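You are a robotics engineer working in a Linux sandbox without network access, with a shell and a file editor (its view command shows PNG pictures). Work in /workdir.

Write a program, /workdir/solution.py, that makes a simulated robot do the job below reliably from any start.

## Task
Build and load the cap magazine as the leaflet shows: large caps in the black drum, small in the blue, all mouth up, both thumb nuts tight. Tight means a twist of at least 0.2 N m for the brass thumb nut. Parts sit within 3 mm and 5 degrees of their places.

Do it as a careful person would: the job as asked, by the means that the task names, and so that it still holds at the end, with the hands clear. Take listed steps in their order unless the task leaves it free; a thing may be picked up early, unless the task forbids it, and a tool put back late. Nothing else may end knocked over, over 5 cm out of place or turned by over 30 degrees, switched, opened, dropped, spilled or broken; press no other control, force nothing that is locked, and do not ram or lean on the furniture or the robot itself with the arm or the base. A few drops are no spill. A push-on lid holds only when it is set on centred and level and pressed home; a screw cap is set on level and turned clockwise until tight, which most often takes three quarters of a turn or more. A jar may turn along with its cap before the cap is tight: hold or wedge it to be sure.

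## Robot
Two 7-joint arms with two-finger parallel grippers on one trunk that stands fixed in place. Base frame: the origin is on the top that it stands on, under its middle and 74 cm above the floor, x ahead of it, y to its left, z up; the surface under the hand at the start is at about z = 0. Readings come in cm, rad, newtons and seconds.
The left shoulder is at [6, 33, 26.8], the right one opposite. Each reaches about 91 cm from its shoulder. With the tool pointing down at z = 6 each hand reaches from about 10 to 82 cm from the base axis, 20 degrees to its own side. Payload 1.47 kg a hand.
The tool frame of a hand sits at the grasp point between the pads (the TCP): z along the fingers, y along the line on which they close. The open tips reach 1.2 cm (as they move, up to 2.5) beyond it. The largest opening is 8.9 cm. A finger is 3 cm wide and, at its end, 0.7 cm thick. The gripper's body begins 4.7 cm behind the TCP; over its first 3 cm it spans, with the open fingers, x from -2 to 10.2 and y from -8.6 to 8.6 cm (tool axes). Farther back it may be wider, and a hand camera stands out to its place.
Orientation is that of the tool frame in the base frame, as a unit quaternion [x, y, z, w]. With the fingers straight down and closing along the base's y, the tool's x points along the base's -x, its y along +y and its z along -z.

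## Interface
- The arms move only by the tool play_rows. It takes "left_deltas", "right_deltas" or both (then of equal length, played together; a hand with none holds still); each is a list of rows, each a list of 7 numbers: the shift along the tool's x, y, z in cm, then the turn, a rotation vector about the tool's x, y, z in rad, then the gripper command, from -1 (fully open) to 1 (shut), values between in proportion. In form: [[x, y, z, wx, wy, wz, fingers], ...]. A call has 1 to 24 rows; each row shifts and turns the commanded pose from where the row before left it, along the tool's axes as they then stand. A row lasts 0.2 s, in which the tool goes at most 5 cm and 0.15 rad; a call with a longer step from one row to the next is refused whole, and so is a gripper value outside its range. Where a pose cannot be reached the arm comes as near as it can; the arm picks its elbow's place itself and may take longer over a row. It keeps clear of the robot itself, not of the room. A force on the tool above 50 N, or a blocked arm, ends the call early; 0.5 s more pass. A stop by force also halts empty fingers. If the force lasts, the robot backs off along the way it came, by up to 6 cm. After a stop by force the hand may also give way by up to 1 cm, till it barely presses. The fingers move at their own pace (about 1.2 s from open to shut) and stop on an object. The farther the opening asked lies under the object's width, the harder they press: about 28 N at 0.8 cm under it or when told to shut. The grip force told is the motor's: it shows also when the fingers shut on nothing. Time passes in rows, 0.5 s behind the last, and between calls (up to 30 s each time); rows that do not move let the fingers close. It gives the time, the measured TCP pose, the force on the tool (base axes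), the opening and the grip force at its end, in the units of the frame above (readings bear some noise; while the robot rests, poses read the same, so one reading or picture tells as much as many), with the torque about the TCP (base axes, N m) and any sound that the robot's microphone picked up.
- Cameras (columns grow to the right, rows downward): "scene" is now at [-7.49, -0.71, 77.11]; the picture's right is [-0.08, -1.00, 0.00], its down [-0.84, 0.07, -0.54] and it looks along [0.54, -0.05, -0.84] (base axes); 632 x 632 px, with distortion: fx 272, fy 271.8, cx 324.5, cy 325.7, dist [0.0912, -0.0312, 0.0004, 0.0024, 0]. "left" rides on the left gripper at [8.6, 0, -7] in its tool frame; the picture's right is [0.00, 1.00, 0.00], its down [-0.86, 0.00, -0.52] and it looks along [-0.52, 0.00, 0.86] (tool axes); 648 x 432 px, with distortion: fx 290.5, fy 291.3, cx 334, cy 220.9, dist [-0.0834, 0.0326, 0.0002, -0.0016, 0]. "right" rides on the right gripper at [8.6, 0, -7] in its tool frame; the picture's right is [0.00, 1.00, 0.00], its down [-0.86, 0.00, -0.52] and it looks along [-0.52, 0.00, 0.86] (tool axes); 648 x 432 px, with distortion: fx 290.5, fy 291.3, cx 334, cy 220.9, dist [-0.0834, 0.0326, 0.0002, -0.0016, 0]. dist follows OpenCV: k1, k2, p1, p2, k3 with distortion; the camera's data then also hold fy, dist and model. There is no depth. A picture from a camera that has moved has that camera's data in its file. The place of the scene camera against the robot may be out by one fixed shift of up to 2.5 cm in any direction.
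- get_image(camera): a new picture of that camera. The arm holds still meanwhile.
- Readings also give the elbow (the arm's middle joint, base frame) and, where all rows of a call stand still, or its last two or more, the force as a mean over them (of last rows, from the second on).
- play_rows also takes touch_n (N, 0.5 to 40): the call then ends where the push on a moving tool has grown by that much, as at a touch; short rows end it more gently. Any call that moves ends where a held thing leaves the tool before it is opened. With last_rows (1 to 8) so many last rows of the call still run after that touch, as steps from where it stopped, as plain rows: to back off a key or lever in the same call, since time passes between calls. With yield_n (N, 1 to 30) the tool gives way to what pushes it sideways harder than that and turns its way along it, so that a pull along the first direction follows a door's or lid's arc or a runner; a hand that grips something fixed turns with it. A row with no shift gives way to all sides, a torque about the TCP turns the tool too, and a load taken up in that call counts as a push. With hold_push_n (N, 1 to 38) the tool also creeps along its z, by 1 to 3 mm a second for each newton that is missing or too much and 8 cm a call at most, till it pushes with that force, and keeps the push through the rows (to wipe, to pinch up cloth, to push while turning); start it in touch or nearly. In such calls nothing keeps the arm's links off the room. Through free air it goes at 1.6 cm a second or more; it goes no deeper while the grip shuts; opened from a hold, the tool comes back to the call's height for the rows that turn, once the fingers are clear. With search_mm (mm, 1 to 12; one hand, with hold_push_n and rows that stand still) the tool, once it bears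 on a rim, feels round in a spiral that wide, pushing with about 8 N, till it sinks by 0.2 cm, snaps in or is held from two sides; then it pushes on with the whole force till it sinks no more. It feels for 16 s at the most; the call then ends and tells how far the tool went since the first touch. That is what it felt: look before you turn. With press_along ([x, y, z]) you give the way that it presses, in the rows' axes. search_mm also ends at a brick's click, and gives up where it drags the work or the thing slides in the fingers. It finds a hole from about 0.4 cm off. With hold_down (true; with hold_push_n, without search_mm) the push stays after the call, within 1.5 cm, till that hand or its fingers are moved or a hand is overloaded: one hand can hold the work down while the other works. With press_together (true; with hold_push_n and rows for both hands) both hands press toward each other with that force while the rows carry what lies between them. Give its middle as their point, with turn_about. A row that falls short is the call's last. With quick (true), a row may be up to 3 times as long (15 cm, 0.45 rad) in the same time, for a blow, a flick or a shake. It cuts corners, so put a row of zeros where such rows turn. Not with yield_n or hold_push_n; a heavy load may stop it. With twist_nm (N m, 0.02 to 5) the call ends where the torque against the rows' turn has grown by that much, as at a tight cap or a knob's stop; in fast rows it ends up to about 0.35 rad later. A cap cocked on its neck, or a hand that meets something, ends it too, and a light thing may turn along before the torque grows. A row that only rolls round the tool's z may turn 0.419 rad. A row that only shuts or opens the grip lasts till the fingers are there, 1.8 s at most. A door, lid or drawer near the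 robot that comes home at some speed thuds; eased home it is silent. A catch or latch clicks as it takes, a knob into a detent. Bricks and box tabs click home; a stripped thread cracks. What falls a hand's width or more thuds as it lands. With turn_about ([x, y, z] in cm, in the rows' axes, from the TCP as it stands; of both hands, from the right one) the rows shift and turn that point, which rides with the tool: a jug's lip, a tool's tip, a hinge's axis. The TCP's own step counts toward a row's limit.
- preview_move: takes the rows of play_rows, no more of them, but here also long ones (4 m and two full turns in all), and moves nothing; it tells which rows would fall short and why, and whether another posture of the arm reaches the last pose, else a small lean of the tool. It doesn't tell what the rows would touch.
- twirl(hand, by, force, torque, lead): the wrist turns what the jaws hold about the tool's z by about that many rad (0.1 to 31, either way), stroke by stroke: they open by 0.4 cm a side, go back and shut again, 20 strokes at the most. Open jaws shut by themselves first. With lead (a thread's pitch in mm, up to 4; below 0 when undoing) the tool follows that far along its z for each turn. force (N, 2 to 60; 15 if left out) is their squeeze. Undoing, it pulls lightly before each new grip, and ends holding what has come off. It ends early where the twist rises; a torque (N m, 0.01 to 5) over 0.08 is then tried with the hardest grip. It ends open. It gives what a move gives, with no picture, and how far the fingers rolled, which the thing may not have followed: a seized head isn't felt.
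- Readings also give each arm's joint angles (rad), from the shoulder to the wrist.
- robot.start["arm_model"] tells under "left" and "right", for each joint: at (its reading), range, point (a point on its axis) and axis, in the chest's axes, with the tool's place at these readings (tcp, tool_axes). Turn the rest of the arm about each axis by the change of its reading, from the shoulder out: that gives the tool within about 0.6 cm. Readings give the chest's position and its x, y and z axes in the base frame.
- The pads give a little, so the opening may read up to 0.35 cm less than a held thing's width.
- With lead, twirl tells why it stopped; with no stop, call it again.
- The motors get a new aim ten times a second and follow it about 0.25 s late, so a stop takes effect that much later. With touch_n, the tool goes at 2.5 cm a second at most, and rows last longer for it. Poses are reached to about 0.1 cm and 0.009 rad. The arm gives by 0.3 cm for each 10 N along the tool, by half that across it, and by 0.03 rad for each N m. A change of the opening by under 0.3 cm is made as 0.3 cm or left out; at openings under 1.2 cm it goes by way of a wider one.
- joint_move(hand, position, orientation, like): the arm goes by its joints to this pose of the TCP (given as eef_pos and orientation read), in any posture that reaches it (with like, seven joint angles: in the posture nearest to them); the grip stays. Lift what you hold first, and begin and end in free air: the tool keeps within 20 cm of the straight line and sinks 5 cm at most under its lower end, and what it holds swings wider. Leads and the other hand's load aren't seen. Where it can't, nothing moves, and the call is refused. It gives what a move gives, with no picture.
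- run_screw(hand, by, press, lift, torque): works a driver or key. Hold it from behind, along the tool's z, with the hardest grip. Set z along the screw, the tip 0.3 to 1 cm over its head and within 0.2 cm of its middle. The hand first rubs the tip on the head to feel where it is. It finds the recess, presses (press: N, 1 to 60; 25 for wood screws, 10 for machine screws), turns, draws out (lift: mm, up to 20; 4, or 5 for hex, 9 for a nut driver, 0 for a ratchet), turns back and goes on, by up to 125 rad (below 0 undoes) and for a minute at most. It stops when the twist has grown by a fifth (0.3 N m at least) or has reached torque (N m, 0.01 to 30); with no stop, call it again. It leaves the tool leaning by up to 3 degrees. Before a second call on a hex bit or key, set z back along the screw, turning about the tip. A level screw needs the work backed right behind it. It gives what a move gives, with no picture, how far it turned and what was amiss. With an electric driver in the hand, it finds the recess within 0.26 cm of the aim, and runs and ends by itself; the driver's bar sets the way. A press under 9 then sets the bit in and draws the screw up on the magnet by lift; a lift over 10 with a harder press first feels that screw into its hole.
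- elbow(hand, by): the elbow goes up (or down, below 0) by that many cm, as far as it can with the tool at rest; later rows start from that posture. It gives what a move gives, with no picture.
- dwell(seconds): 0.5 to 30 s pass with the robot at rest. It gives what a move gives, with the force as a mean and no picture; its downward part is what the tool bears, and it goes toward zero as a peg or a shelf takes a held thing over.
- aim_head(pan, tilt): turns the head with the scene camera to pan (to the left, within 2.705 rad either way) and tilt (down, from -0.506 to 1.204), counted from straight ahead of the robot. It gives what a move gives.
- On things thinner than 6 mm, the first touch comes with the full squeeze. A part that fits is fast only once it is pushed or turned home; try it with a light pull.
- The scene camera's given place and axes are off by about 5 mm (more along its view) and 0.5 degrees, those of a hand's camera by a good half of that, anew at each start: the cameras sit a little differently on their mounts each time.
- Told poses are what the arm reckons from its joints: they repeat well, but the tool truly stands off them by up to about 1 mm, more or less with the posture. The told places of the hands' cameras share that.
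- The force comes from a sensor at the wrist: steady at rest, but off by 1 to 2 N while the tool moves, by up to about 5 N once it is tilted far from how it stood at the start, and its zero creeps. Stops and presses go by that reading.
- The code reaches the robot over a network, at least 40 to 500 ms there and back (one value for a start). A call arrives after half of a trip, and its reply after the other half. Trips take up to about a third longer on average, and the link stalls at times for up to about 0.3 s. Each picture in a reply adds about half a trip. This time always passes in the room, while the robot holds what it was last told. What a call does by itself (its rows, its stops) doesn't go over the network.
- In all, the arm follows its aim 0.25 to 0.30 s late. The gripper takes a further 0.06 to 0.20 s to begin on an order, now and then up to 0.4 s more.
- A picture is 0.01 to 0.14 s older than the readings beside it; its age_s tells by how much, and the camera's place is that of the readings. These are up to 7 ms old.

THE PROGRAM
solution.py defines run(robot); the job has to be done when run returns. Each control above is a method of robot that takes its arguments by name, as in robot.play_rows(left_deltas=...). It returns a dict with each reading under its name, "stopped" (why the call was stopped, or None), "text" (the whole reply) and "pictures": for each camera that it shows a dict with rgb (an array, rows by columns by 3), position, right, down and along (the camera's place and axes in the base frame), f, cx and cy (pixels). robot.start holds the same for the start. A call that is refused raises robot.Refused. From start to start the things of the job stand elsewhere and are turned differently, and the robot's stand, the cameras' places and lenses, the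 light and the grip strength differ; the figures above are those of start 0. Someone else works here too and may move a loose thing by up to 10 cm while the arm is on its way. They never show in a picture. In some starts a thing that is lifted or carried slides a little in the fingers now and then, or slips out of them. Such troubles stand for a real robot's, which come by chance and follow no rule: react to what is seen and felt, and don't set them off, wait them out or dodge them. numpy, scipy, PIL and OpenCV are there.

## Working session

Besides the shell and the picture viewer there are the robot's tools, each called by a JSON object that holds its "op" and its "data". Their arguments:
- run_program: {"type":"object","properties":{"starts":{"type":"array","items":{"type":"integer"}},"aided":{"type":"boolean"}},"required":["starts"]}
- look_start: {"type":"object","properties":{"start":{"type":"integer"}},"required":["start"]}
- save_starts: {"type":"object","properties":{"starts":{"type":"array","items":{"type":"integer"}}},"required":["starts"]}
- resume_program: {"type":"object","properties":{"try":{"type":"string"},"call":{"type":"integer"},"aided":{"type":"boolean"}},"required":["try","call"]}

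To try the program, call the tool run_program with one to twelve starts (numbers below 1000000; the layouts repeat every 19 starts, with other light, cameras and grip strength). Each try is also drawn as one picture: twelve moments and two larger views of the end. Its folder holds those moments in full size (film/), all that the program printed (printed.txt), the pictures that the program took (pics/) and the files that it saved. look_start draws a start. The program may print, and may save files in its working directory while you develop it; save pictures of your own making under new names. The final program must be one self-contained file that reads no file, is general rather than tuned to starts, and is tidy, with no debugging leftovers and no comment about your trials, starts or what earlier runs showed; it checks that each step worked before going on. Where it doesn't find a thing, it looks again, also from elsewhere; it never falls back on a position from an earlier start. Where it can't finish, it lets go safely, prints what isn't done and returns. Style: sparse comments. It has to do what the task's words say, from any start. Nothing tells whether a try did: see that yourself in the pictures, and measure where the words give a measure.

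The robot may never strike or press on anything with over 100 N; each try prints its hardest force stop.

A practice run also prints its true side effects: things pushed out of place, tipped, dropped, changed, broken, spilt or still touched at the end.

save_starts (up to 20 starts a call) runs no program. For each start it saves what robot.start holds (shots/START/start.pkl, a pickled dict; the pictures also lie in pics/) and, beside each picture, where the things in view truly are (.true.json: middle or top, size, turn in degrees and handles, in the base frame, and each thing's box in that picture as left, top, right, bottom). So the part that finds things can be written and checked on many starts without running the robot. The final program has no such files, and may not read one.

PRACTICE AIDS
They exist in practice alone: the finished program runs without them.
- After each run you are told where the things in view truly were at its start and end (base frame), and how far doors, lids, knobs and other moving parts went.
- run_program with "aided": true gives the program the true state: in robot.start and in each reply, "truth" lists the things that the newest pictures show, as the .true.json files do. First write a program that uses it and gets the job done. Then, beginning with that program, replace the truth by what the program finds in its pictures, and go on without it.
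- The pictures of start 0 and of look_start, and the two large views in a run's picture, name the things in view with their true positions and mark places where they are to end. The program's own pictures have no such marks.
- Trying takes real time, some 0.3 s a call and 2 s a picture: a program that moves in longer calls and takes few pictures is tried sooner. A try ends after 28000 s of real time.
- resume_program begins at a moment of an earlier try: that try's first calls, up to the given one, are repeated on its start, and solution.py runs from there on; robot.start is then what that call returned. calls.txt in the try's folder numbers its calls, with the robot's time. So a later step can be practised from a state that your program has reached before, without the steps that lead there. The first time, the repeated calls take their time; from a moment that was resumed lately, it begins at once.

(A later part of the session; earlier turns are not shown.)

```bash
cd /workdir; cat src/a_geometry.py src/b_parts.py src/c_vision.py src/d_finding.py
```

```text
"""Builds and loads the cap magazine: drums, caps, cover, thumb nuts. Lengths in cm, angles in rad."""
import itertools
from dataclasses import dataclass
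from functools import cached_property

import cv2
import numpy as np
from scipy.optimize import least_squares
from scipy.spatial.transform import Rotation

UP = np.array([0.0, 0.0, 1.0])


def unit(v):
    return v / (np.linalg.norm(v, axis=-1, keepdims=True) + 1e-12)


def dot(a, b):
    return (a * b).sum(-1)


def cross(a, b):
    return a[..., [1, 2, 0]] * b[..., [2, 0, 1]] - a[..., [2, 0, 1]] * b[..., [1, 2, 0]]


def wrap(angle, period=2 * np.pi):
    return (angle + period / 2) % period - period / 2


def ramp(value, low, high):
    return np.clip((value - low) / (high - low), 0, 1)


def frame(at=(0, 0, 0), turn=(0, 0, 0)):
    """Poses (4 x 4) from places and rotation vectors."""
    at, turn = np.broadcast_arrays(np.asarray(at, float), np.asarray(turn, float))
    pose = np.zeros(at.shape[:-1] + (4, 4))
    pose[..., :3, :3] = Rotation.from_rotvec(turn.reshape(-1, 3).copy()).as_matrix().reshape(at.shape + (3,))
    pose[..., :3, 3] = at
    pose[..., 3, 3] = 1
    return pose


def yawed(angle):
    return frame(turn=np.multiply.outer(angle, UP))


def pitched(angle):
    return frame(turn=np.multiply.outer(angle, (0, 1, 0)))


def raised(pose, height):
    return frame(np.multiply.outer(height, UP)) @ pose


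def place_of(pose):
    return pose[..., :3, 3]


def turn_of(pose):
    return Rotation.from_matrix(pose[..., :3, :3]).as_rotvec()


def yaw_of(pose):
    return np.arctan2(-pose[..., 0, 1], pose[..., 1, 1])


def apart(a, b):
    """Distance over the table between two poses."""
    return np.linalg.norm((place_of(a) - place_of(b))[..., :2], axis=-1)


def carried(pose, points):
    return np.asarray(points, float) @ np.swapaxes(pose[..., :3, :3], -1, -2) + pose[..., None, :3, 3]


def box(xs, ys, zs):
    return np.array(list(itertools.product(xs, ys, zs)), float)


def lathe(*profile, at=(0, 0), sides=36):
    """Points of a round body from its (radius, height) pairs."""
    a = np.arange(sides) * 2 * np.pi / sides
    return np.vstack([np.c_[at[0] + r * np.cos(a), at[1] + r * np.sin(a), np.full(sides, z)] for r, z in profile])


def slab(half_x, half_y, corner, *heights):
    """Points of a plate with round corners."""
    centres = itertools.product((corner - half_x, half_x - corner), (corner - half_y, half_y - corner))
    return np.vstack([lathe(*[(corner, z) for z in heights], at=at) for at in centres])


# The things of the job. Each has its origin in the middle of its foot.

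@dataclass(frozen=True, eq=False)
class Kind:
    name: str
    tint: str
    body: np.ndarray        # the convex piece that shows in that tint
    edges: tuple            # convex outlines for a fine fit
    solids: tuple           # prisms to keep clear of: half x, half y, corner radius, top
    count: int = 1
    period: float = 0.0     # turn after which it looks the same, 0 if round
    width: float = 0.0      # where it is gripped
    floor: float = 0.0      # height of the finger tips over its foot
    clear: float = 0.55     # least score of a fine fit
    under: tuple = ()       # inner outlines that show from below

    @property
    def height(self):
        return max(solid[3] for solid in self.solids)

    @cached_property
    def radius(self):
        return np.linalg.norm(self.body[:, :2], axis=1).max()

    @cached_property
    def shell(self):
        """Points over its foot and around its rim."""
        if not self.period:
            return self.body[::3]
        half_x, half_y, corner, top = self.solids[0]
        grid = box(np.arange(-12, 12.1, 1.5), np.arange(-12, 12.1, 1.5), (0,))
        inside = np.linalg.norm(np.maximum(abs(grid[:, :2]) - (half_x, half_y), 0), axis=1) < corner
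        rim = np.unique(slab(half_x + corner, half_y + corner, corner, 0, top).round(3), axis=0)
        return np.vstack([grid[inside], rim[::3]])


BASE_TOP, DISC_TOP, POST_TOP, STUD_TOP = 1.4, 1.4, 4.1, 5.6
POST_OFFSET, POCKET_RING, NUT_FOOT, NUT_RUN = 5.6, 3.6, 4.6, 0.85
POCKETS = yawed(np.radians([90, 30, 150, -30, -150, -90])) @ frame((POCKET_RING, 0, 0))
SCREWS = box((-5.2, 5.2), (-11.6, 11.6), (BASE_TOP,))
LABELS = box((-5.6, 5.6), (-POST_OFFSET, POST_OFFSET), (BASE_TOP,))


def cap(name, radius, height, floor):
    dome = [(radius * np.sin(a), radius * (1 - np.cos(a))) for a in (0.4, 0.8, 1.2, np.pi / 2)]
    body = lathe(*dome, (radius, height))
    return Kind(name, "copper", body, (body, lathe((0.78 * radius, height))), ((0, 0, radius, height),),
                count=6, width=2 * radius, floor=floor)


def drum(name, tint, pocket):
    body = lathe((4.9, 0), (4.9, DISC_TOP), sides=60)
    pockets = [lathe((pocket, DISC_TOP), at=at[:2]) for at in place_of(POCKETS)]
    return Kind(name, tint, body, (body, *pockets), ((0, 0, 4.9, DISC_TOP), (0, 0, 1.3, 2.6)),
                period=np.pi / 3, width=2.6, floor=1.5)


LARGE_CAP = cap("large cap", 0.8, 2.0, 0.8)
SMALL_CAP = cap("small cap", 0.65, 1.6, 0.65)
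BLACK_DRUM = drum("black drum", "dark", 0.9)
BLUE_DRUM = drum("blue drum", "blue", 0.75)
KNOB = lathe((0.7, 0.5), (1.16, 1.5), (1.16, 2.95))
PANE = (slab(5.2, 11, 4, 0.4), *[lathe((1.05, 0.4), at=(0, y)) for y in (-9.15, 9.15)])
COVER = Kind("cover", "dark", KNOB, (*PANE, KNOB), ((1.2, 7, 4, 0.45), (0, 0, 1.2, 3.1)),
             period=np.pi, width=2.4, floor=1.2, clear=0.38)
NUT_BODY = lathe((0.9, 0), (1.35, 0.7), (1.35, 1.8))
NUT = Kind("thumb nut", "brass", NUT_BODY, (NUT_BODY, lathe((0.43, 1.8))), ((0, 0, 1.35, 1.8),),
           count=2, width=2.7, floor=0.6, under=(lathe((0.43, 0)),))
HOLDER = Kind("cap holder", "white", slab(3.8, 5.8, 0.8, 0, 1.5), (), ((3, 5, 0.8, 1.5),), count=2, period=np.pi)
BASE = Kind("base", "copper", slab(6.4, 12.8, 1.2, 0, BASE_TOP), (), ((5.2, 11.6, 1.2, BASE_TOP),), period=np.pi)
POST = lathe((0.85, BASE_TOP), (0.85, POST_TOP), (0.45, STUD_TOP))
SCREW = lathe((0.47, 0.03))
LEAFLET_LEAN, LEAFLET_DEPTH, LEAFLET_TOP = 13.4, 19.3, 26.5
LEAFLET = np.vstack([box((x,), np.linspace(-21, 21, 8), (z,)) for x, z in (
    *np.outer(np.linspace(0, 1, 7), (LEAFLET_LEAN, LEAFLET_TOP)), (LEAFLET_DEPTH, 0))])
METALS = ("copper", "brass")
DRUMS = (BLACK_DRUM, BLUE_DRUM)
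CAPS = (LARGE_CAP, SMALL_CAP)
POCKET_FLOORS = (1.7, 1.9)
LOOSE = (*DRUMS, COVER, HOLDER, NUT, *CAPS)


@dataclass(eq=False)
class Thing:
    kind: Kind
    pose: np.ndarray
    quality: float = 1.0
    disturbed: bool = True      # it may have been dropped or set down, and so may lean

    @property
    def middle(self):
        return carried(self.pose, [(0, 0, self.kind.height / 2)])[0]

    @property
    def bottom(self):
        return carried(self.pose, self.kind.shell)[:, 2].min()

    @property
    def upright(self):
        return self.pose[2, 2] > 0.999

    @property
    def on_table(self):
        return self.bottom < 0.2 and (self.upright or not self.kind.period)


@dataclass(eq=False)
class Seat(Thing):
    """A part's place in the magazine."""
    mouth: float = STUD_TOP     # height at which the part's foot meets its guide
    filled: bool = False

# Seeing.

def slides(reach, turn=0.0):
    """Ways in which a fit may shift and turn a thing that rests on a level surface."""
    return np.diag([reach, reach, 0, 0, 0, float(turn)])[[0, 1, 5] if turn else [0, 1]]


class View:
    """A picture, freed of its distortion, with the pose of its camera."""

    def __init__(self, picture):
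        self.focus = np.array([picture["f"], picture["fy"]], float)
        self.centre = np.array([picture["cx"], picture["cy"]], float)
        lens = np.diag([*self.focus, 1.0])
        lens[:2, 2] = self.centre
        self.size = picture["rgb"].shape[:2]
        maps = cv2.initUndistortRectifyMap(lens, np.array(picture["dist"], float), None, lens,
                                           self.size[::-1], cv2.CV_32FC1)
        rgb = cv2.remap(picture["rgb"], *maps, cv2.INTER_CUBIC, borderMode=cv2.BORDER_REPLICATE)
        self.colour = np.log(cv2.GaussianBlur(rgb.astype(np.float32), (0, 0), 0.6) + 8)
        axes = np.array([picture["right"], picture["down"], picture["along"]], float).T
        self.eye = self.told = frame(picture["position"], Rotation.from_matrix(axes).as_rotvec())
        self.open = np.zeros(self.size, np.float32)
        self.open[2:-2, 2:-2] = 1
        self.tints = self.redness = self.light = self.warmth = None

    def correct(self, offset, mount):
        self.eye = offset @ self.told @ mount

    def project(self, points):
        local = (points - place_of(self.eye)) @ self.eye[:3, :3]
        return local[..., :2] / np.maximum(local[..., 2:], 0.5) * self.focus + self.centre

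    def ground(self, pixels, height=0.0):
        """Where the rays through these pixels meet a level plane."""
        flat = (np.asarray(pixels, float) - self.centre) / self.focus
        rays = np.concatenate([flat, np.ones_like(flat[..., :1])], -1) @ self.eye[:3, :3].T
        return place_of(self.eye) + rays * (height - self.eye[2, 3]) / np.minimum(rays[..., 2:], -1e-3)

    def scale(self, point):
        """Pixels to the centimetre at a point."""
        return self.focus[0] / max(1.0, dot(point - place_of(self.eye), self.eye[:3, 2]))

    def sample(self, image, pixels):
        pixels = np.clip(pixels, -9, 9999).astype(np.float32)
        flat = pixels.reshape(-1, pixels.shape[-2], 2)
        return cv2.remap(image, flat, None, cv2.INTER_LINEAR).reshape(pixels.shape[:-1] + image.shape[2:])

    def shadow(self, cloud, grow=0):
        """The pixels that a convex cloud of points covers."""
        mask = np.zeros(self.size, np.uint8)
        cloud = cloud[(cloud - place_of(self.eye)) @ self.eye[:3, 2] > 0.5]
        if len(cloud) > 2:
            hull = cv2.convexHull(self.project(cloud).round().astype(np.int32))
            cv2.fillConvexPoly(mask, hull, 1)
            if grow:
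                cv2.polylines(mask, [hull], True, 1, 2 * grow)
        return mask > 0

    def hide(self, clouds, grow=2):
        for cloud in clouds:
            self.open[self.shadow(cloud, grow)] = 0

    @cached_property
    def orange(self):
        return ramp(self.colour[..., 0] - self.colour[..., 2], 0.3, 0.9)

    def well_open(self):
        return cv2.erode(self.open, np.ones((15, 15)))

    def grade(self):
        """Rates each pixel for each tint, with the table's colour as the reference."""
        warmth = self.colour[..., 0] - self.colour[..., 2]
        grid = np.mgrid[0:self.size[0]:4, 0:self.size[1]:4]
        spots = self.ground(np.stack(grid[::-1], -1))
        near = (spots[..., 0] > -5) & (spots[..., 0] < 85) & (abs(spots[..., 1]) < 50) & (self.open[::4, ::4] > 0)
        plain = (warmth[::4, ::4] < 0.05) & (self.colour[::4, ::4, 0] > np.log(65))
        chosen = near & plain if (near & plain).sum() > 200 else np.ones_like(near)
        bluer = chosen & (warmth[::4, ::4] <= np.percentile(warmth[::4, ::4][chosen], 70))
        red, green, blue = np.moveaxis(self.colour - np.median(self.colour[::4, ::4][bluer], axis=0), -1, 0)
        warm = red - blue
        glare = cv2.dilate((warm > 0.45).astype(np.uint8), np.ones((7, 7))) * np.maximum(red - 0.1, 0)
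        metal = ramp(warm + glare, 0.11, 0.56)
        yellow = ramp(green - blue - 0.6 * warm, -0.03, 0.03)
        self.redness, self.light, self.warmth = red - green, red, warm
        self.tints = {
            "metal": metal,
            "copper": metal * (1 - yellow),
            "brass": metal * yellow,
            "hollow": ramp(self.redness, 0.7, 1.1),
            "blue": ramp(-warm, 0.2, 0.5),
            "dark": ramp(2 * warm - blue, 0.55, 0.95) * (1 - ramp(warm, 0.3, 0.45)),
            "white": ramp(red + warm, 0.2, 0.5) * (1 - ramp(warm, 0.35, 0.5)),
            "table": (1 - ramp(abs(warm), 0.08, 0.2)) * (1 - ramp(abs(green), 0.5, 0.8)),
        }

    def discount(self, base):
        """Keeps as metal only what is not dark and, in the pixels where the base shows, paler than the base."""
        around = cv2.morphologyEx(cv2.medianBlur(self.redness, 5), cv2.MORPH_CLOSE, np.ones((41, 41)))
        keep = np.where(base, ramp(np.minimum(around, 0.95) - self.redness, 0.08, 0.28), 1).astype(np.float32)
        keep *= ramp(self.light, -0.9, -0.55)
        for tint in ("metal", *METALS):
            self.tints[tint] = self.tints[tint] * keep
        self.tints["hollow"] = self.tints["hollow"] * ~base

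    def contour(self, pose, outlines):
        """Points along the outlines as this view sees them, and their outward normals in the picture."""
        points, normals = [], []
        for cloud in outlines:
            pixels = self.project(carried(pose, cloud))
            ring = cv2.convexHull(pixels.astype(np.float32), returnPoints=False)[:, 0]
            ring = np.append(ring, ring[0])
            sides = np.diff(pixels[ring], axis=0)
            run = np.r_[0, np.cumsum(np.linalg.norm(sides, axis=1) + 1e-9)]
            at = np.linspace(0, run[-1], int(np.clip(4 * np.sqrt(run[-1]), 20, 120)), endpoint=False)
            points.append(np.stack([np.interp(at, run, axis) for axis in cloud[ring].T], -1))
            normals.append(unit(sides[np.searchsorted(run, at, "right") - 1])[:, ::-1] * (1, -1))
        return np.vstack(points), np.vstack(normals)

    def rate(self, poses, points, normals, image, gap):
        """How well poses put a contour on edges (0 to 1), and how much of it is in sight."""
        pixels = self.project(carried(poses, points))
        inner, outer = pixels - gap * normals, pixels + gap * normals
        seen = self.sample(self.open, inner) * self.sample(self.open, outer)
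        step = self.sample(image, inner) - self.sample(image, outer)
        if image.ndim == 3:
            step = np.linalg.norm(step, axis=-1)
            step = step / (step + 0.15)
        return (step * seen).sum(-1) / (seen.sum(-1) + 0.03 * len(points)), seen.mean(-1)

    def fit(self, pose, outlines, ways, image=None, gap=1.0):
        return fit_all({self: self.colour if image is None else image}, pose, outlines, ways, gap)

    def blobs(self, mask):
        """The outlines of a mask's patches, largest first."""
        found, _ = cv2.findContours((mask * self.open > 0.5).astype(np.uint8), cv2.RETR_EXTERNAL,
                                    cv2.CHAIN_APPROX_NONE)
        return sorted((c[:, 0] for c in found if len(c) > 8), key=cv2.contourArea, reverse=True)

    def footprint(self, blob, height):
        """Pose (long side along y) and side lengths of the rectangle around a patch."""
        corners = cv2.boxPoints(cv2.minAreaRect(self.ground(blob, height)[:, :2].astype(np.float32)))
        short, long = sorted((corners[1] - corners[0], corners[2] - corners[1]), key=np.linalg.norm)
        pose = frame((*corners.mean(0), 0), np.arctan2(-long[0], long[1]) * UP)
        return pose, np.linalg.norm(short), np.linalg.norm(long)



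def rate_all(images, pose, poses, outlines, gap):
    """The mean score and share in sight of poses near a given one, over several views with an image each."""
    return np.mean([view.rate(poses, *view.contour(pose, outlines), image, gap) for view, image in images.items()], 0)


def fit_all(images, pose, outlines, ways, gap=1.0):
    """Moves a shape along the ways given (base axes, about its middle) till it lies on the edges."""
    grid = np.array(list(itertools.product((0, -0.5, 0.5, -1, 1), repeat=len(ways))))
    middle = outlines[0].mean(0)
    size = np.linalg.norm(outlines[0] - middle, axis=1).max()
    while True:
        pivot = carried(pose, [middle])[0]
        reach = (np.linalg.norm(ways[:, :3], axis=1) + size * np.linalg.norm(ways[:, 3:], axis=1)).max()
        stride = 0.5 * reach * max(view.scale(pivot) for view in images)
        steps = grid @ ways
        poses = frame(pivot + steps[:, :3], steps[:, 3:]) @ frame(-pivot) @ pose
        scores, seen = rate_all(images, pose, poses, outlines, max(gap, 0.7 * stride))
        best = scores.argmax()
        pose, ways = poses[best], ways * 0.5
        if stride < 0.3:
            return pose, float(scores[best]), float(seen[best])

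def find_base(view):
    """The orange plate, or None. Which way round it lies is left open."""
    for blob in view.blobs(view.orange)[:6]:
        pose, short, long = view.footprint(blob, BASE_TOP)
        if 10 < short < 17 and 22 < long < 31:
            pose, score, _ = view.fit(pose, [BASE.body], slides(1.0, 0.06), view.orange)
            if score > 0.35:
                return pose
    return None


def find_leaflet(view, base):
    """The base turned so that its x points to the leaflet, and the middle of the leaflet's front foot."""
    face = [LEAFLET[LEAFLET[:, 0] < LEAFLET_LEAN / 2 + 0.1]]
    fits = []
    for bench in (base, base @ yawed(np.pi)):
        for ahead, aside in itertools.product((22, 28), (-8, 0, 8)):
            start = bench @ frame((ahead, aside, 0))
            pose, score, _ = view.fit(start, face, slides(4, 0.1), 1 - view.tints["table"], gap=1.5)
            fits.append((score, bench, pose))
    score, bench, pose = max(fits, key=lambda fit: fit[0])
    return (bench, pose) if score > 0.3 else None


def find_screws(view, bench, reach=0.3):
    """Index and measured place of each of the base's screws that shows clearly."""
    found = []
    for index, screw in enumerate(SCREWS):
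        pose, score, seen = view.fit(bench @ frame(screw), [SCREW], slides(reach), -view.colour[..., 0], gap=1.3)
        if score > 0.3 and seen > 0.9 and unit(place_of(view.eye) - place_of(pose))[2] > 0.55:
            found.append((index, place_of(pose)))
    return found


def calibrate(sights, bench):
    """Adjusts the base's pose, and each hand's offset and camera mount, to sights (hand, view, screw, pixel)."""
    hands = sorted({sight[0] for sight in sights})

    def unpack(x):
        fixes = {hand: (frame((*m[6:], 0)), frame(m[:3], m[3:6])) for hand, m in zip(hands, x[3:].reshape(-1, 8))}
        return bench @ frame((x[0], x[1], 0), x[2] * UP), fixes

    def errors(x):
        pose, fixes = unpack(x)
        out = [(x[3:].reshape(-1, 8) / (0.8, 0.8, 0.8, 0.015, 0.015, 0.015, 0.3, 0.3)).ravel()]
        for hand, view, index, pixel in sights:
            view.correct(*fixes[hand])
            out.append(view.project(carried(pose, SCREWS)[index]) - pixel)
        return np.concatenate(out)

    x = np.zeros(3 + 8 * len(hands))
    for loss in ("soft_l1", "cauchy"):
        x = least_squares(errors, x, loss=loss, f_scale=0.7, x_scale="jac").x
    return (*unpack(x), np.median(abs(errors(x))))


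def fit_cover(view, knob):
    """Turns the faint pane about its knob till its outline fits."""
    poses = knob @ yawed(np.arange(0, np.pi, 0.05))
    gap = max(1.5, 0.3 * view.scale(place_of(knob)))
    pose = max(poses, key=lambda p: view.rate(p, *view.contour(p, PANE[:1]), view.colour, gap)[0])
    return view.fit(pose, PANE, slides(0.4, 0.05))


def facing(view, pose):
    return dot(pose[:3, 2], unit(place_of(view.eye) - place_of(pose)))


def hollow_match(view, kind, pose):
    """From -1 to 1: whether a cap's deep red hollow shows where this pose has its mouth."""
    hollow, body = view.tints["hollow"], view.shadow(carried(pose, kind.body)) & (view.open > 0)
    mouth = view.shadow(carried(pose, kind.edges[1]), 1) & body & (facing(view, pose) > 0.1)

    def peak(area):
        return np.percentile(hollow[area], 88) if area.sum() > 5 else 0.0

    return (2 * peak(mouth) - 1) * ramp(facing(view, pose), 0.1, 0.5) - peak(body & ~mouth)


def fit_round(view, kinds, pixel, floor):
    """The cap or nut, upright or fallen over, that best explains a patch: score, share in sight, thing."""
    def attempt(kind, pitch, heading=0.0):
        lift = kind.radius if pitch == np.pi / 2 else kind.height / 2
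        start = frame(view.ground(pixel, floor + lift)) @ yawed(heading) @ pitched(pitch)
        ways = slides(0.4 * kind.radius, 0.35 * (pitch == np.pi / 2))
        pose, score, seen = view.fit(start @ frame((0, 0, -kind.height / 2)), [kind.body], ways,
                                     view.tints["metal"], gap=1.2)
        hollow = hollow_match(view, kind, pose) if kind in CAPS else -2.0 * (pitch > 0)
        doubt = pitch * (0.035 + 0.08 * (1 - seen)) - hollow * (0.12 if hollow > 0 else 0.04)
        return (score - doubt) * (seen > 0.35), score, seen, Thing(kind, pose)

    fits = [attempt(kind, 0.0) for kind in kinds]
    if max(fit[0] for fit in fits) < 0.76:
        fits += [attempt(kind, np.pi) for kind in kinds]
        fits += [attempt(kind, np.pi / 2, heading) for kind in kinds for heading in np.arange(6) * np.pi / 3]
    return max(fits, key=lambda fit: fit[0])[1:]


def fit_flat(view, kind, pixel, floor):
    """A drum, a holder or the cover's knob fitted to a patch: score, share in sight, thing."""
    lift = 2.0 if kind is COVER else 1.0
    start = frame(view.ground(pixel, floor + lift) - lift * UP)
    ways = slides(0.4 * kind.radius, 0.4 * (kind is HOLDER))
    fits = [view.fit(start @ yawed(yaw), [kind.body], ways, view.tints[kind.tint], gap=1.2)
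            for yaw in np.arange(4 if kind is HOLDER else 1) * np.pi / 4]
    pose, score, seen = max(fits, key=lambda fit: fit[1] * (fit[2] > 0.55))
    return score, seen, Thing(kind, pose)


def identify(view, kinds, pixel, depth, floor):
    """The thing on a floor that best explains a patch around a pixel, with depth pixels to the patch's edge."""
    spot = view.ground(pixel, floor + 1)
    size = depth / view.scale(spot)
    core = pixel + depth * box((-0.6, -0.3, 0, 0.3, 0.6), (-0.6, -0.3, 0, 0.3, 0.6), (0,))[:, :2]
    if kinds[0].tint in METALS:
        tint = max(METALS, key=lambda name: view.sample(view.tints[name], core).sum())
        kinds = [kind for kind in kinds if kind.tint == tint and 0.45 < size / kind.radius < 3]
        bright = np.median(view.sample(view.warmth, core)) > 0.3 + 0.2 * (floor > 0)
        fits = [fit_round(view, kinds, pixel, floor)] if kinds and bright else []
    else:
        fits = [fit_flat(view, kind, pixel, floor) for kind in kinds if 0.35 < size / kind.radius < 1.5]
    score, seen, thing = max(fits, key=lambda fit: fit[0], default=(0, 0, None))
    if seen < 0.55 or score < (0.33 if floor else 0.42):
        return None
    rim = view.project(lathe((thing.kind.radius + 1.8, 0), at=thing.middle))
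    if not floor and (view.sample(view.tints["table"], rim) * view.sample(view.open, rim)).mean() < 0.25:
        return None
    if thing.kind is COVER:
        thing.pose, outline, _ = fit_cover(view, thing.pose)
        if outline < 0.33:
            return None
    thing.quality = score * seen * min(1.0, view.scale(spot) / 14)
    return thing


def find_things(view, kinds, floor_under):
    """The things of these kinds in a view; floor_under gives a pixel's floor, or None to pass it over."""
    things = []
    for tint in ("metal", "blue", "dark", "white"):
        wanted = [kind for kind in kinds if kind.tint == tint or tint == "metal" and kind.tint in METALS]
        for blob in view.blobs(view.tints[tint]) if wanted else ():
            spot = view.ground(blob.mean(0))
            if np.linalg.norm(spot - place_of(view.eye)) > 60 or cv2.contourArea(blob) < 0.4 * view.scale(spot) ** 2:
                continue
            patch = cv2.fillPoly(np.zeros(view.size, np.uint8), [blob], 1)
            for _ in range(3):
                depth = cv2.distanceTransform(np.pad(patch, 1), cv2.DIST_L2, 5)[1:-1, 1:-1]
                peak = np.array(np.unravel_index(depth.argmax(), depth.shape)[::-1], float)
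                core = np.argwhere(depth > 0.8 * depth.max())[:, ::-1]
                pixel = core[np.linalg.norm(core - peak, axis=1) <= depth.max()].mean(0) if len(core) else peak
                floor = floor_under(pixel) if depth.max() > 2 else None
                thing = None if floor is None else identify(view, wanted, pixel, depth.max(), floor)
                if thing is None:
                    break
                things.append(thing)
                patch[view.shadow(carried(thing.pose, thing.kind.body), 2)] = 0
    return things


def fit_leaning(shades, kind, pose):
    """Fits a drum or the cover with any lean and turn, from a pose that has its body about right."""
    colours = {view: view.colour for view in shades}
    shifts, turns = np.split(np.eye(6), 2)
    pose = fit_all(shades, pose, [kind.body], shifts * kind.radius ** 0.5 * 0.6, 1.5)[0]
    pivot, steps = carried(pose, [kind.body.mean(0)])[0], np.linspace(-0.6, 0.6, 9)
    leans = frame(pivot, box(steps, steps, (0,))) @ frame(-pivot)
    if kind is COVER:
        starts = pose @ yawed(np.arange(0, np.pi, 0.06))
        scores = np.array([rate_all(colours, start, leans @ start, PANE[:1], 4.0)[0] for start in starts])
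        start, lean = np.unravel_index(scores.argmax(), scores.shape)
        pose = leans[lean] @ starts[start]
    else:
        for _ in range(2):
            pose = fit_all(shades, pose, [kind.body], np.vstack([0.6 * shifts, 0.4 * turns[:2]]), 1.5)[0]
        poses = pose @ yawed(np.linspace(0, kind.period, 15))
        pose = max(poses, key=lambda p: rate_all(colours, p, p, kind.edges[1:], 2.5)[0])
    for size in (2, 2, 1, 1, 0.5)[2 * (kind is COVER):]:
        for ways in (0.08 * turns, 0.3 * shifts):
            pose, score, seen = fit_all(colours, pose, kind.edges, size * ways)
    return pose, score * (seen > 0.5)


def find_leaning(views, kind, near):
    """A drum or the cover that has fallen near a place, onto whatever it may be, as several views show it."""
    for view in views:
        view.grade()
    shades = {view: view.tints[kind.tint] for view in views}
    steps = np.arange(-15, 15, 0.6 if kind is COVER else 1.5)
    poses = frame(near + box(steps, steps, np.arange(0, 6.5, 1.5)))
    scores, seen = rate_all(shades, frame(near), poses, [kind.body], 0.7 * np.diff(steps)[0] * views[0].scale(near))
    scores, fits = scores * (seen > 0.55), []
    for _ in range(4 if kind is COVER else 1):
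        start = poses[scores.argmax()]
        scores[apart(poses, start) < 2] = 0
        fits.append(fit_leaning(shades, kind, start))
    pose, score = max(fits, key=lambda fit: fit[1])
    return Thing(kind, pose, score)


def fit_level(view, kind, pose):
    """Fits a thing closely by sliding and turning it on what it rests on; gives its pose and score."""
    if kind in DRUMS:
        poses = pose @ yawed(np.linspace(-0.5, 0.5, 15) * kind.period)
        pose = max(poses, key=lambda p: view.rate(p, *view.contour(p, kind.edges[1:]), view.colour, 2.5)[0])
    side = facing(view, pose)
    edges = kind.edges if side > 0.3 else kind.edges[:1] + kind.under * int(side < -0.3)
    turn = 0.04 if kind.period else 0.12 * (abs(pose[2, 2]) < 0.5)
    pose, score, seen = view.fit(pose, edges, slides(0.2, turn))
    return pose, score * (seen > 0.4)


def refine(view, thing):
    """A thing's pose and score after a close fit; a nut may turn out to stand the other way up."""
    poses = [thing.pose]
    if thing.kind is NUT and abs(thing.pose[2, 2]) > 0.5:
        flipped = thing.pose @ frame((0, 0, NUT.height)) @ pitched(np.pi)
        poses.append(view.fit(flipped, [NUT.body], slides(0.5), view.tints["metal"], gap=1.2)[0])
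    return max((fit_level(view, thing.kind, pose) for pose in poses), key=lambda fit: fit[1])


def fit_held(view, kind, pose):
    """Where a thing sits between the pads, in which it may have slid or turned."""
    ways = np.array([(0, 0, 0.5, 0, 0, 0)] + [(0, 0, 0, 0, 0, 0.08)] * (kind.period > 0))
    found, score, _ = view.fit(pose, kind.edges, ways)
    before, _ = view.rate(pose, *view.contour(pose, kind.edges), view.colour, 1.0)
    return found if score > max(0.35, before + 0.1 * (kind in CAPS)) and found[2, 3] < pose[2, 3] + 0.2 else pose


def pocket_shift(view, seat):
    """How far a cap's pocket stands aside because its drum has turned on the post."""
    pose, score, _ = view.fit(seat.pose, [lathe((seat.kind.radius + 0.1, seat.mouth - seat.pose[2, 3]))], slides(0.2))
    aside = seat.pose[:3, 1]
    return aside * dot(aside, place_of(pose) - place_of(seat.pose)) * (score > 0.6)


def gleams(view, kind, pose):
    """Whether the top of a cap or a nut in this pose shows as metal."""
    if view.tints is None:
        view.grade()
    ring = view.project(carried(pose, lathe((0.6 * kind.radius, kind.height))))
    return view.sample(view.tints["brass" if kind is NUT else "metal"], ring).mean() > 0.5


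def sits(view, seat, within=0.35):
    """Whether a view shows a part in its seat."""
    kind = seat.kind
    if kind in CAPS:
        pose, score, seen = view.fit(seat.pose, [lathe((kind.radius, kind.height)), kind.edges[1]], slides(0.2))
        score *= seen > 0.6 and gleams(view, kind, pose)
    else:
        pose, score = fit_level(view, kind, seat.pose)
    turn = wrap(yaw_of(pose) - yaw_of(seat.pose), kind.period) if kind.period else 0.0
    return score > kind.clear and apart(pose, seat.pose) < within and abs(turn) < 0.07
```

```bash
cd /workdir; cat src/e_arm.py src/f_table.py
```

```text
# The robot.

SHOULDERS = {"left": np.array([6.0, 33.0, 26.8]), "right": np.array([6.0, -33.0, 26.8])}
JOINT_LOW = np.array([-2.3, -1.25, -1.0, -0.5, -2.6, 0.3, -2.85])
JOINT_HIGH = np.array([2.9, 1.9, 1.0, 3.1, 2.6, 2.5, 2.85])
CAMERA = np.array([8.6, 0.0, -7.0])
OPEN = 8.8
PAD = 1.5
# Prisms: x, y, yaw, half x, half y, corner radius, bottom, top.
MAST = np.array([(0, 0, 0, 0, 0, 5.2, 0, 5.5), (-2, 0, 0, 8.8, 2, 0.9, 5, 11), (-1.5, 0, 0, 1, 0, 2.7, 5, 24),
                 (-5, 0, 0, 2, 0, 3, 24, 46), (-8, 0, 0, 2, 0, 3.5, 46, 70), (-8, 0, 0, 2, 3, 7, 68, 90)], float)
COLUMNS = np.array([(x, y, 0, 0, 0, *size) for x, y, _ in SHOULDERS.values()
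                    for size in ((6.4, 0, 1.5), (5.3, 0, 17), (7.5, 17, 34))], float)
KEEP_OUT = np.vstack([MAST, COLUMNS, [(x + 1.3, y, 0, 0, 0, 7.3, 3.3, 11) for x, y, _ in SHOULDERS.values()]])


class Trouble(Exception):
    """A step went wrong in a way that another attempt may put right."""


class Refusal(Trouble):
    """The robot would not do what was asked, and has not moved."""


def unhindered(stopped):
    if stopped:
        raise Trouble(stopped)


def hand_down(yaw=0.0, tilt=0.0):
    """Fingers down; the camera is toward the robot at yaw 0 and sinks as the tilt grows."""
    return yawed(yaw) @ pitched(np.pi - np.asarray(tilt, float))


def tip_length(width):
    return np.interp(width, (2.2, 3.1, 4.4, 6.7, 8.9), (2.51, 2.47, 2.35, 1.96, 1.22))


def finger_clouds(width):
    """Convex pieces of the gripper that its own camera sees, in the tool frame."""
    half, tip = width / 2, tip_length(width)
    clouds = [box((-2.1, 2.1), (-4.4, 4.4), (-4.9, -7))]
    for s in (-1, 1):
        clouds += [box((-PAD, PAD), (s * half, s * (half + 0.65)), (tip, tip - 4.3)),
                   box((-1, 1), (s * half, s * (half + 1.2)), (tip - 1.2, tip - 4.3)),
                   np.r_[box((-PAD, PAD), (s * half, s * (half + 1.6)), (tip - 3.9, tip - 5.3)),
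                         box((-PAD, PAD), (s * 1.2, s * 3), (-6.5,))],
                   np.r_[box((-0.8, 0.8), (s * half, s * (half + 1.6)), (tip - 4.4,)),
                         box((-0.8, 0.8), (s * (0.75 * half + 5.1),), (-4.2 - 0.1 * width, -5.4))]]
    return clouds


def hand_balls(width):
    """Points and balls (x, y, z, radius) that cover the hand, in the tool frame."""
    half, tip = width / 2, tip_length(width)
    side = [(x, y, tip - z, 0) for x, y, z in box(np.linspace(-PAD, PAD, 5), (half, half + 0.65), (0, 0.9))]
    side += [(x, y, tip - z, 0) for x, y, z in box((-PAD, PAD), (half, half + 0.65), (1.8, 2.8, 3.8))]
    side += [(x, half + 1.2, tip - z, 0) for x in (-1, 0, 1) for z in (1.1, 2.4)]
    side += [(x, half + 0.7, tip - 4.7, 1.0) for x in (-0.6, 0.6)]
    side += [(0, half + 2.3, -4.3, 1.1), (0, 0.75 * half + 4.1, -5.3, 1.1), (0, 2.3, -7, 2.4), (0, 1.2, -10.5, 3.2),
             (0, 1, -14, 3.8), (0, 4.6, -15, 1.6), (-1.1, 3.9, -5.5, 1), (1.1, 3.9, -5.5, 1), (-5.3, 1.3, -8.3, 0.4)]
    middle = [(0, 0, -7, 2.3), (9.4, 0, -8.3, 2.0), (6.3, 0, -11, 1.2), (-3.8, 0, -9.9, 2.0), (0, 0, -18, 4.2),
              (0, 0, -22.5, 4.6), (0, 0, -27, 5.0)]
    return np.array(side + [(x, -y, z, r) for x, y, z, r in side] + middle)


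def posture(side, poses):
    """Joint angles with the elbow up, and their slack (below 0 if out of reach)."""
    shoulder, along = SHOULDERS[side], poses[..., :3, 2]
    upper, fore = np.hypot(5.25, 29.3), np.hypot(7.75, 34.25)
    flange = place_of(poses) - 24.7 * along - shoulder
    crank = unit(cross(cross(UP, place_of(poses) - shoulder), -along))
    for _ in range(8):
        wrist = flange - 7.6 * crank
        span, out = np.linalg.norm(wrist, axis=-1), unit(wrist * (1, 1, 0))
        lean = np.arctan2(dot(wrist, out), wrist[..., 2])
        first = lean - np.arccos(np.clip((upper ** 2 + span ** 2 - fore ** 2) / (2 * upper * span), -1, 1))
        second = lean + np.arccos(np.clip((fore ** 2 + span ** 2 - upper ** 2) / (2 * fore * span), -1, 1))
        second = second + np.arctan2(7.75, 34.25)
        forearm = out * np.sin(second)[..., None] + UP * np.cos(second)[..., None]
        across = cross(UP, out)
        hinge = unit(cross(forearm, along))
        hinge = hinge * np.sign(dot(hinge, across))[..., None]
        crank = cross(along, hinge)

    def angle(a, b, axis):
        return np.arctan2(dot(cross(a, b), axis), dot(a, b))

    sign = -1 if side == "left" else 1
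    lift = first - np.arctan2(5.25, 29.3)
    joints = np.stack([sign * np.arctan2(out[..., 1], out[..., 0]), lift, 0 * lift, second - lift,
                       sign * angle(across, hinge, forearm), angle(forearm, along, hinge),
                       sign * angle(crank, poses[..., :3, 0], along)], -1)
    room = np.minimum(upper + fore - 0.8 - span, dot(flange, out) - 10)
    room = np.where(np.linalg.norm(flange - 7.6 * crank - wrist, axis=-1) < 0.2, room, -1)
    return joints, np.minimum(room / 4, np.minimum(joints - JOINT_LOW, JOINT_HIGH - joints).min(-1) / 0.3)


def placed_balls(poses, balls):
    centres = carried(poses, balls[:, :3])
    return np.concatenate([centres, np.broadcast_to(balls[:, 3:], centres.shape[:-1] + (1,))], -1)


def clearance(balls, prisms, within=5.0):
    """Least gap between each set of balls and any of the prisms, as far as it is within a distance."""
    sets = balls.reshape(-1, *balls.shape[-2:])
    low = (sets[..., :3] - sets[..., 3:]).min(0, initial=np.inf)[:, None] - within
    high = (sets[..., :3] + sets[..., 3:]).max(0, initial=-np.inf)[:, None] + within
    reach = (np.hypot(prisms[:, 3], prisms[:, 4]) + prisms[:, 5])[:, None]
    near = (low < np.c_[prisms[:, :2] + reach, prisms[:, 7]]) & (high > np.c_[prisms[:, :2] - reach, prisms[:, 6]])
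    ball, prism = np.nonzero(near.all(-1))
    x, y, yaw, half_x, half_y, corner, bottom, top = prisms[prism].astype(np.float32).T
    at_x, at_y, at_z, radius = np.moveaxis(balls.astype(np.float32), -1, 0)[..., ball]
    dx, dy = at_x - x, at_y - y
    u, v = abs(dx * np.cos(yaw) + dy * np.sin(yaw)) - half_x, abs(dy * np.cos(yaw) - dx * np.sin(yaw)) - half_y

    def outside(a, b):
        return np.hypot(np.maximum(a, 0), np.maximum(b, 0)) + np.minimum(np.maximum(a, b), 0)

    return (outside(outside(u, v) - corner, np.maximum(at_z - top, bottom - at_z)) - radius).min(-1, initial=within)


def beside(spots, prisms):
    """The distance over the table from each spot to the nearest of the prisms."""
    flat = np.array(prisms, float).reshape(-1, 8) * (1, 1, 1, 1, 1, 1, 0, 0) + (0, 0, 0, 0, 0, 0, -99, 99)
    return clearance(np.insert(spots, 3, 0, axis=-1)[..., None, :], flat, 99.0)


def backed(poses, height):
    """Tool poses drawn back by a height: straight up, but along the tool where the robot's body is near."""
    slant = poses[..., :3, 2] * (1, 1, 0) / poses[..., 2:3, 2] * (beside(place_of(poses), KEEP_OUT) < 5)[..., None]
    return frame(np.asarray(height)[..., None] * (UP + slant)) @ poses


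def line(start, end, stride, spin=None):
    """Evenly spaced poses after start up to end; spin is the turn about the vertical, which may be the long way."""
    spin = wrap(yaw_of(end) - yaw_of(start)) if spin is None else spin
    rest = turn_of(np.linalg.inv(start) @ yawed(-spin) @ end)
    shift = place_of(end) - place_of(start)
    count = max(np.linalg.norm(shift) / stride, (abs(spin) + np.linalg.norm(rest)) / min(0.14, 0.04 * stride + 0.01))
    share = np.linspace(0, 1, int(count) + 2)[1:]
    poses = yawed(share * spin) @ start @ frame(turn=np.outer(share, rest))
    poses[:, :3, 3] = place_of(start) + np.outer(share, shift)
    return poses


class Arm:
    def __init__(self, robot, side, readings):
        self.robot, self.side, self.readings = robot, side, readings
        self.model = {key: np.array(value, float) for key, value in robot.start["arm_model"][side].items()}
        self.tool = frame(self.model["tcp"], Rotation.from_matrix(self.model["tool_axes"].T).as_rotvec())
        self.offset = self.mount = np.eye(4)
        self.opening = OPEN

    @property
    def pose(self):
        turn = Rotation.from_quat(self.readings[self.side + "_orientation"]).as_rotvec()
        return self.offset @ frame(self.readings[self.side + "_eef_pos"], turn)

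    @property
    def width(self):
        return self.readings[self.side + "_width"]

    @property
    def joints(self):
        return np.array(self.readings[self.side + "_joint angles"])

    @property
    def holds(self):
        return self.width > self.opening + 0.35

    def call(self, control, **arguments):
        try:
            reply = getattr(self.robot, control)(**arguments)
        except self.robot.Refused as refusal:
            raise Refusal(f"{control} was refused: {refusal}") from refusal
        self.readings.update(reply)
        return reply.get("stopped") or next((key for key in reply if "out of reach" in key), None)

    def rows(self, poses):
        steps = np.linalg.inv(np.concatenate([[self.pose], poses[:-1]])) @ poses
        fingers = np.clip(1 - (self.opening + 0.04) / 4.44, -1, 1)
        return np.c_[place_of(steps), turn_of(steps), np.full(len(steps), fingers)].round(6).tolist()

    def follow(self, poses, **options):
        """Plays rows through the poses; gives the reason if that was stopped."""
        rows = self.rows(poses)
        for first in range(0, len(rows), 24):
            stopped = self.call("play_rows", **{self.side + "_deltas": rows[first:first + 24]}, **options)
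            if stopped:
                return stopped
        return None

    def reaches(self, goal):
        """Whether the robot will let the tool go straight to a pose."""
        preview = self.robot.preview_move(**{self.side + "_deltas": self.rows(goal[None])})
        return "fall short" not in preview["text"]

    def slide(self, goal, stride=3.0, **options):
        return self.follow(line(self.pose, goal, stride), **options)

    def lower(self, goal, stride, **options):
        """Comes down to a pose; gives the height by which it stays short."""
        drop = self.pose[2, 3] - goal[2, 3]
        self.follow(backed(goal, np.linspace(drop, 0, int(abs(drop) / stride) + 2)[1:]), **options)
        return self.pose[2, 3] - goal[2, 3]

    def feel(self, width_mm, force):
        down = -self.pose[2, :3]
        self.follow(self.pose[None], hold_push_n=force, search_mm=width_mm, press_along=down.tolist())

    def open(self, opening):
        if abs(opening - self.width) > 0.3:
            self.grip(opening)
        self.opening = opening

    def grip(self, opening):
        self.opening = opening
        self.follow(self.pose[None])

    def swing(self, goal):
        return self.call("joint_move", hand=self.side, position=(place_of(goal) - place_of(self.offset)).tolist(),
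                         orientation=Rotation.from_matrix(goal[:3, :3]).as_quat().tolist(),
                         like=posture(self.side, goal)[0].tolist())

    def chain(self, joints):
        """For joint angles: a point on each joint's axis, the axes, and the tool's pose."""
        points, axes = self.model["point"], self.model["axis"]
        links = frame(points, (joints - self.model["at"])[..., None] * axes) @ frame(-points)
        moved = frame(SHOULDERS[self.side] * UP)
        for k in range(7):
            moved = links[..., k, :, :] = moved @ links[..., k, :, :]
        return carried(links, points[:, None])[..., 0, :], dot(links[..., :3, :3], axes[:, None]), moved @ self.tool

    def track(self, joints, poses):
        """The joint angles that rows through these poses bring about, or None if the arm can't follow."""
        path = []
        for pose in poses:
            for _ in range(2):
                points, axes, tool = self.chain(joints)
                error = np.r_[(place_of(pose) - place_of(tool)) / 100, turn_of(pose @ np.linalg.inv(tool))]
                lever = np.c_[cross(axes, place_of(tool) - points) / 100, axes]
                joints = joints + lever @ np.linalg.solve(lever.T @ lever + 1e-5 * np.eye(6), error)
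            if abs(error).max() > 0.004 or (abs(joints - self.model["range"].T) < 0.08).any():
                return None
            path.append(joints)

    def drift(self, joints, pose):
        """How far the upper arm has strayed from its usual posture."""
        return abs(joints - posture(self.side, pose)[0])[:3].max()

    def arc(self, joints, goal):
        """The joint angles along a swing to a pose, or None if that would stray too far to be allowed."""
        end, slack = posture(self.side, goal)
        path = np.linspace(joints, end, int(abs(end - joints).max() / 0.04) + 12)
        places = place_of(self.chain(path)[2])
        sag = places[[0, -1], 2].min() - places[:, 2].min()
        bulge = np.linalg.norm(places - np.linspace(places[0], places[-1], len(path)), axis=1).max()
        return path if slack > 0 and sag < 3.5 and bulge < 17 else None

    def balls(self, joints, width, load=()):
        """Balls that cover the arm, its hand and the points of a load."""
        points, axes, tool = self.chain(joints)
        upper, elbow, wrist = np.moveaxis(points, -2, 0)[2:5]
        outer, back, aside = np.moveaxis(axes, -2, 0)[3:6] * np.sign(SHOULDERS[self.side][1])
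        links = [(upper, 5.5), (elbow, 5.5), (elbow + 6.3 * outer, 5.3), (wrist + 27 * back, 6),
                 (wrist + 27 * back + 6 * outer, 5.3), (wrist + 18 * back, 5), (wrist + 9 * back + 4 * aside, 5.3),
                 (wrist + 6 * aside, 5), (wrist, 5.8)]
        links = np.stack([np.insert(centre, 3, radius, axis=-1) for centre, radius in links], -2)
        hand = np.vstack([hand_balls(width), np.insert(np.reshape(load, (-1, 3)), 3, 0, axis=1)])
        return np.concatenate([placed_balls(tool, hand), links], -2)

    def prisms(self, pose):
        """The arm in a pose, as an obstacle to the other one."""
        balls = [*self.balls(posture(self.side, pose)[0], OPEN), (*SHOULDERS[self.side], 7.5)]
        return np.array([(x, y, 0, 0, 0, r + 6, z - r - 3, z + r + 3) for x, y, z, r in balls if r > 1.5])

    def look(self):
        """A picture from the hand's camera, taken once the arm has come to rest."""
        for _ in range(3):
            before = place_of(self.pose)
            self.call("get_image", camera=self.side)
            if np.linalg.norm(place_of(self.pose) - before) < 0.22:
                break
        view = View(self.readings["pictures"][self.side])
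        view.correct(self.offset, self.mount)
        view.hide([carried(self.pose, cloud) for cloud in finger_clouds(self.width)])
        return view


# What is known about the table.

WALL = 47.0


def prisms_of(kind, pose):
    x, y, z = place_of(pose)
    if pose[2, 2] > 0.999:
        return [(x, y, yaw_of(pose), *solid[:3], -1, z + solid[3]) for solid in kind.solids]
    body = carried(pose, np.vstack([kind.body, kind.shell]))
    (x, y), sides, angle = cv2.minAreaRect(body[:, :2].astype(np.float32))
    corner = min(sides) / 4
    return [(x, y, np.radians(angle), *(np.divide(sides, 2) - corner), corner, -1, body[:, 2].max())]


class Table:
    def __init__(self, bench, leaflet):
        self.bench = bench
        self.leaflet = np.linalg.inv(bench) @ leaflet
        self.loose, self.seats = [], []
        self.spots = carried(bench, box(np.arange(-40, 45, 3.0), np.arange(-62, 63, 3.0), (0,)))
        self.bare = np.zeros(len(self.spots), bool)
        self.unseen = np.ones(len(self.spots), bool)

    @property
    def posts(self):
        return self.bench @ frame(box((0,), (-POST_OFFSET, POST_OFFSET), (0,)))

    def lay_out(self, blue_end):
        """Works out the places of all parts, in the leaflet's order."""
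        posts = self.posts[::int(blue_end)]
        self.seats = [Seat(kind, raised(post, BASE_TOP)) for kind, post in zip(DRUMS, posts)]
        for kind, floor, post in zip(CAPS, POCKET_FLOORS, posts):
            pockets = sorted(raised(post @ POCKETS, floor), key=lambda pocket: apart(pocket, self.bench).round(1))
            self.seats += [Seat(kind, pocket, mouth=BASE_TOP + DISC_TOP) for pocket in pockets]
        self.seats += [Seat(COVER, raised(self.bench, POST_TOP)), *[Seat(NUT, raised(p, NUT_FOOT)) for p in posts]]

    @property
    def mounted(self):
        return [seat for seat in self.seats if seat.filled]

    @property
    def covered(self):
        return any(seat.kind is COVER for seat in self.mounted)

    def like(self, kind):
        return [thing for thing in self.loose if thing.kind is kind]

    def missing(self, kinds, counts=lambda thing: True):
        things = [*filter(counts, self.loose), *self.mounted]
        return [kind for kind in kinds if sum(t.kind is kind for t in things) < kind.count]

    def furniture(self):
        def prism(pose, *size):
            return (*place_of(pose)[:2], yaw_of(pose), *size)

        found = [*prisms_of(BASE, self.bench), prism(self.bench @ frame((WALL + 50, 0, 0)), 50, 200, 0, -1, 200)]
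        for post in self.posts:
            found += [prism(post, 0, 0, 0.8, -1, POST_TOP), prism(post, 0, 0, 0.45, -1, STUD_TOP)]
        for share in np.arange(8) / 8:
            front = share * LEAFLET_LEAN
            step = self.bench @ self.leaflet @ frame(((front + LEAFLET_DEPTH) / 2, 0, 0))
            found.append(prism(step, (LEAFLET_DEPTH - front) / 2, 21.5, 0.7, -1, (share + 0.15) * LEAFLET_TOP))
        return np.array(found)

    def obstacles(self, without=None):
        things = [t for t in self.loose + self.mounted if t is not without]
        return np.vstack([self.furniture(), KEEP_OUT, *[prisms_of(t.kind, t.pose) for t in things]])

    def ledges(self):
        """The flat tops on which a dropped part may come to lie, highest first."""
        flat = [Thing(BASE, self.bench), *[t for t in self.loose + self.mounted if t.kind.period and t.upright]]
        return sorted((prisms_of(t.kind, t.pose)[0] for t in flat), key=lambda prism: -prism[-1])

    def floor_under(self, view, pixel):
        for ledge in self.ledges():
            if beside(view.ground(pixel, ledge[-1] + 0.7), ledge) < 0.1:
                return ledge[-1]
        return None

    def absorb(self, view):
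        """Brings the list of loose things up to date from a view."""
        view.hide([carried(self.bench @ self.leaflet, LEAFLET * (1, 1.03, 1.05))])
        metal = view.open * cv2.dilate(np.float32(view.orange > 0.3), np.ones((15, 15)))
        view.hide([slab(hx + r - 0.3, hy + r - 0.3, r - 0.3, *np.linspace(low, high, 4)) + (x, y, 0)
                   for x, y, _, hx, hy, r, low, high in np.vstack([MAST[:4], COLUMNS])])
        view.open = np.maximum(view.open, metal)
        exposed = (NUT,) if self.covered else CAPS
        view.hide([carried(seat.pose, seat.kind.body) for seat in self.mounted if seat.kind in exposed])
        whole, base = view.open.copy(), carried(self.bench, BASE.body)
        view.hide([base, *[carried(seat.pose, seat.kind.edges[0]) for seat in self.mounted]])
        view.grade()
        found = find_things(view, LOOSE, lambda pixel: 0.0)
        ledges = self.ledges()
        self.merge(view, [t for t in found if t.kind.period or beside(t.middle, ledges) > 0])
        self.note_seen(view)
        view.open = whole
        self.find_strays(view, view.shadow(base, 2))
        view.open = whole

    def find_strays(self, view, base):
        """Looks for the parts that are not on the table on top of the magazine and of other things."""
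        kinds = self.missing({seat.kind: None for seat in self.seats}, lambda thing: thing.on_table)
        if not kinds:
            return
        view.open = view.open.copy()
        for seat in self.seats:
            if seat.kind in kinds and seat.kind in CAPS and not seat.filled and sits(view, seat):
                seat.filled = True
                view.hide([carried(seat.pose, seat.kind.body)])
                self.loose = [thing for thing in self.loose if not self.same_place(thing, seat)]
            if seat.kind in kinds and seat.kind is NUT and not seat.filled:
                perched = Thing(NUT, raised(seat.pose, NUT_RUN))
                if gleams(view, NUT, perched.pose) and sits(view, perched):
                    view.hide([carried(perched.pose, NUT.body)])
                    self.merge(view, [perched])
            if seat.filled and seat.kind in DRUMS:
                base &= ~view.shadow(carried(seat.pose, seat.kind.body * (0.97, 0.97, 1)))
            if seat.filled and seat.kind.period:
                view.tints[seat.kind.tint][view.shadow(carried(seat.pose, seat.kind.body), 3)] = 0
        view.discount(base)
        if self.covered:
            view.tints["metal"] = view.tints["brass"]
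        else:
            view.hide([carried(post, POST) for post in self.posts])
        view.hide([carried(t.pose, t.kind.body) for t in self.loose if t.on_table and not t.kind.period])
        self.merge(view, find_things(view, kinds, lambda pixel: self.floor_under(view, pixel)))

    def merge(self, view, found):
        for old in list(self.loose):
            rivals = [new for new in found if self.same_place(old, new)]
            if rivals:
                new = max(rivals, key=lambda thing: thing.quality)
                moved = np.linalg.norm(old.middle - new.middle) > 0.8 and new.quality > 0.45
                if new.quality > 0.85 * old.quality or moved:
                    new.disturbed = old.disturbed or moved
                    self.loose.remove(old)
                else:
                    found = [thing for thing in found if thing is not new]
            elif self.is_gone(view, old):
                self.forget(old)
        self.loose += found

    def note_seen(self, view):
        pixels = view.project(self.spots)
        sharp = np.linalg.norm(self.spots - place_of(view.eye), axis=1) < 50
        sharp &= (self.spots - place_of(view.eye)) @ view.eye[:3, 2] > 1
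        clear = view.well_open()
        self.unseen &= ~(sharp & (view.sample(clear, pixels) > 0.9))
        self.bare |= sharp & (view.sample(clear * view.tints["table"], pixels) > 0.6)

    @staticmethod
    def same_place(a, b):
        gap = np.linalg.norm((a.middle - b.middle)[:2])
        if a.kind is b.kind:
            return gap < 1.2 * a.kind.solids[0][2] + a.kind.solids[0][3] / 4 + 2 * a.kind.solids[0][0]
        return gap < (1.1 if a.kind.period or b.kind.period else 0.9 * (a.kind.radius + b.kind.radius))

    @staticmethod
    def is_gone(view, thing):
        ray = thing.middle - place_of(view.eye)
        if np.linalg.norm(ray) > 50 or ray @ view.eye[:3, 2] < 3:
            return False
        area = view.shadow(carried(thing.pose, thing.kind.body)) & (view.well_open() > 0)
        if area.sum() < 1.5 * (thing.kind.radius * view.scale(thing.middle)) ** 2:
            return False
        return view.tints[thing.kind.tint][area].mean() < 0.3

    def doubt(self, place, reach):
        """Has the table around a place looked at again."""
        self.unseen |= np.linalg.norm((self.spots - place)[:, :2], axis=1) < reach

    def forget(self, thing):
        if thing in self.loose:
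            self.loose.remove(thing)
        self.doubt(thing.middle, 14)
```

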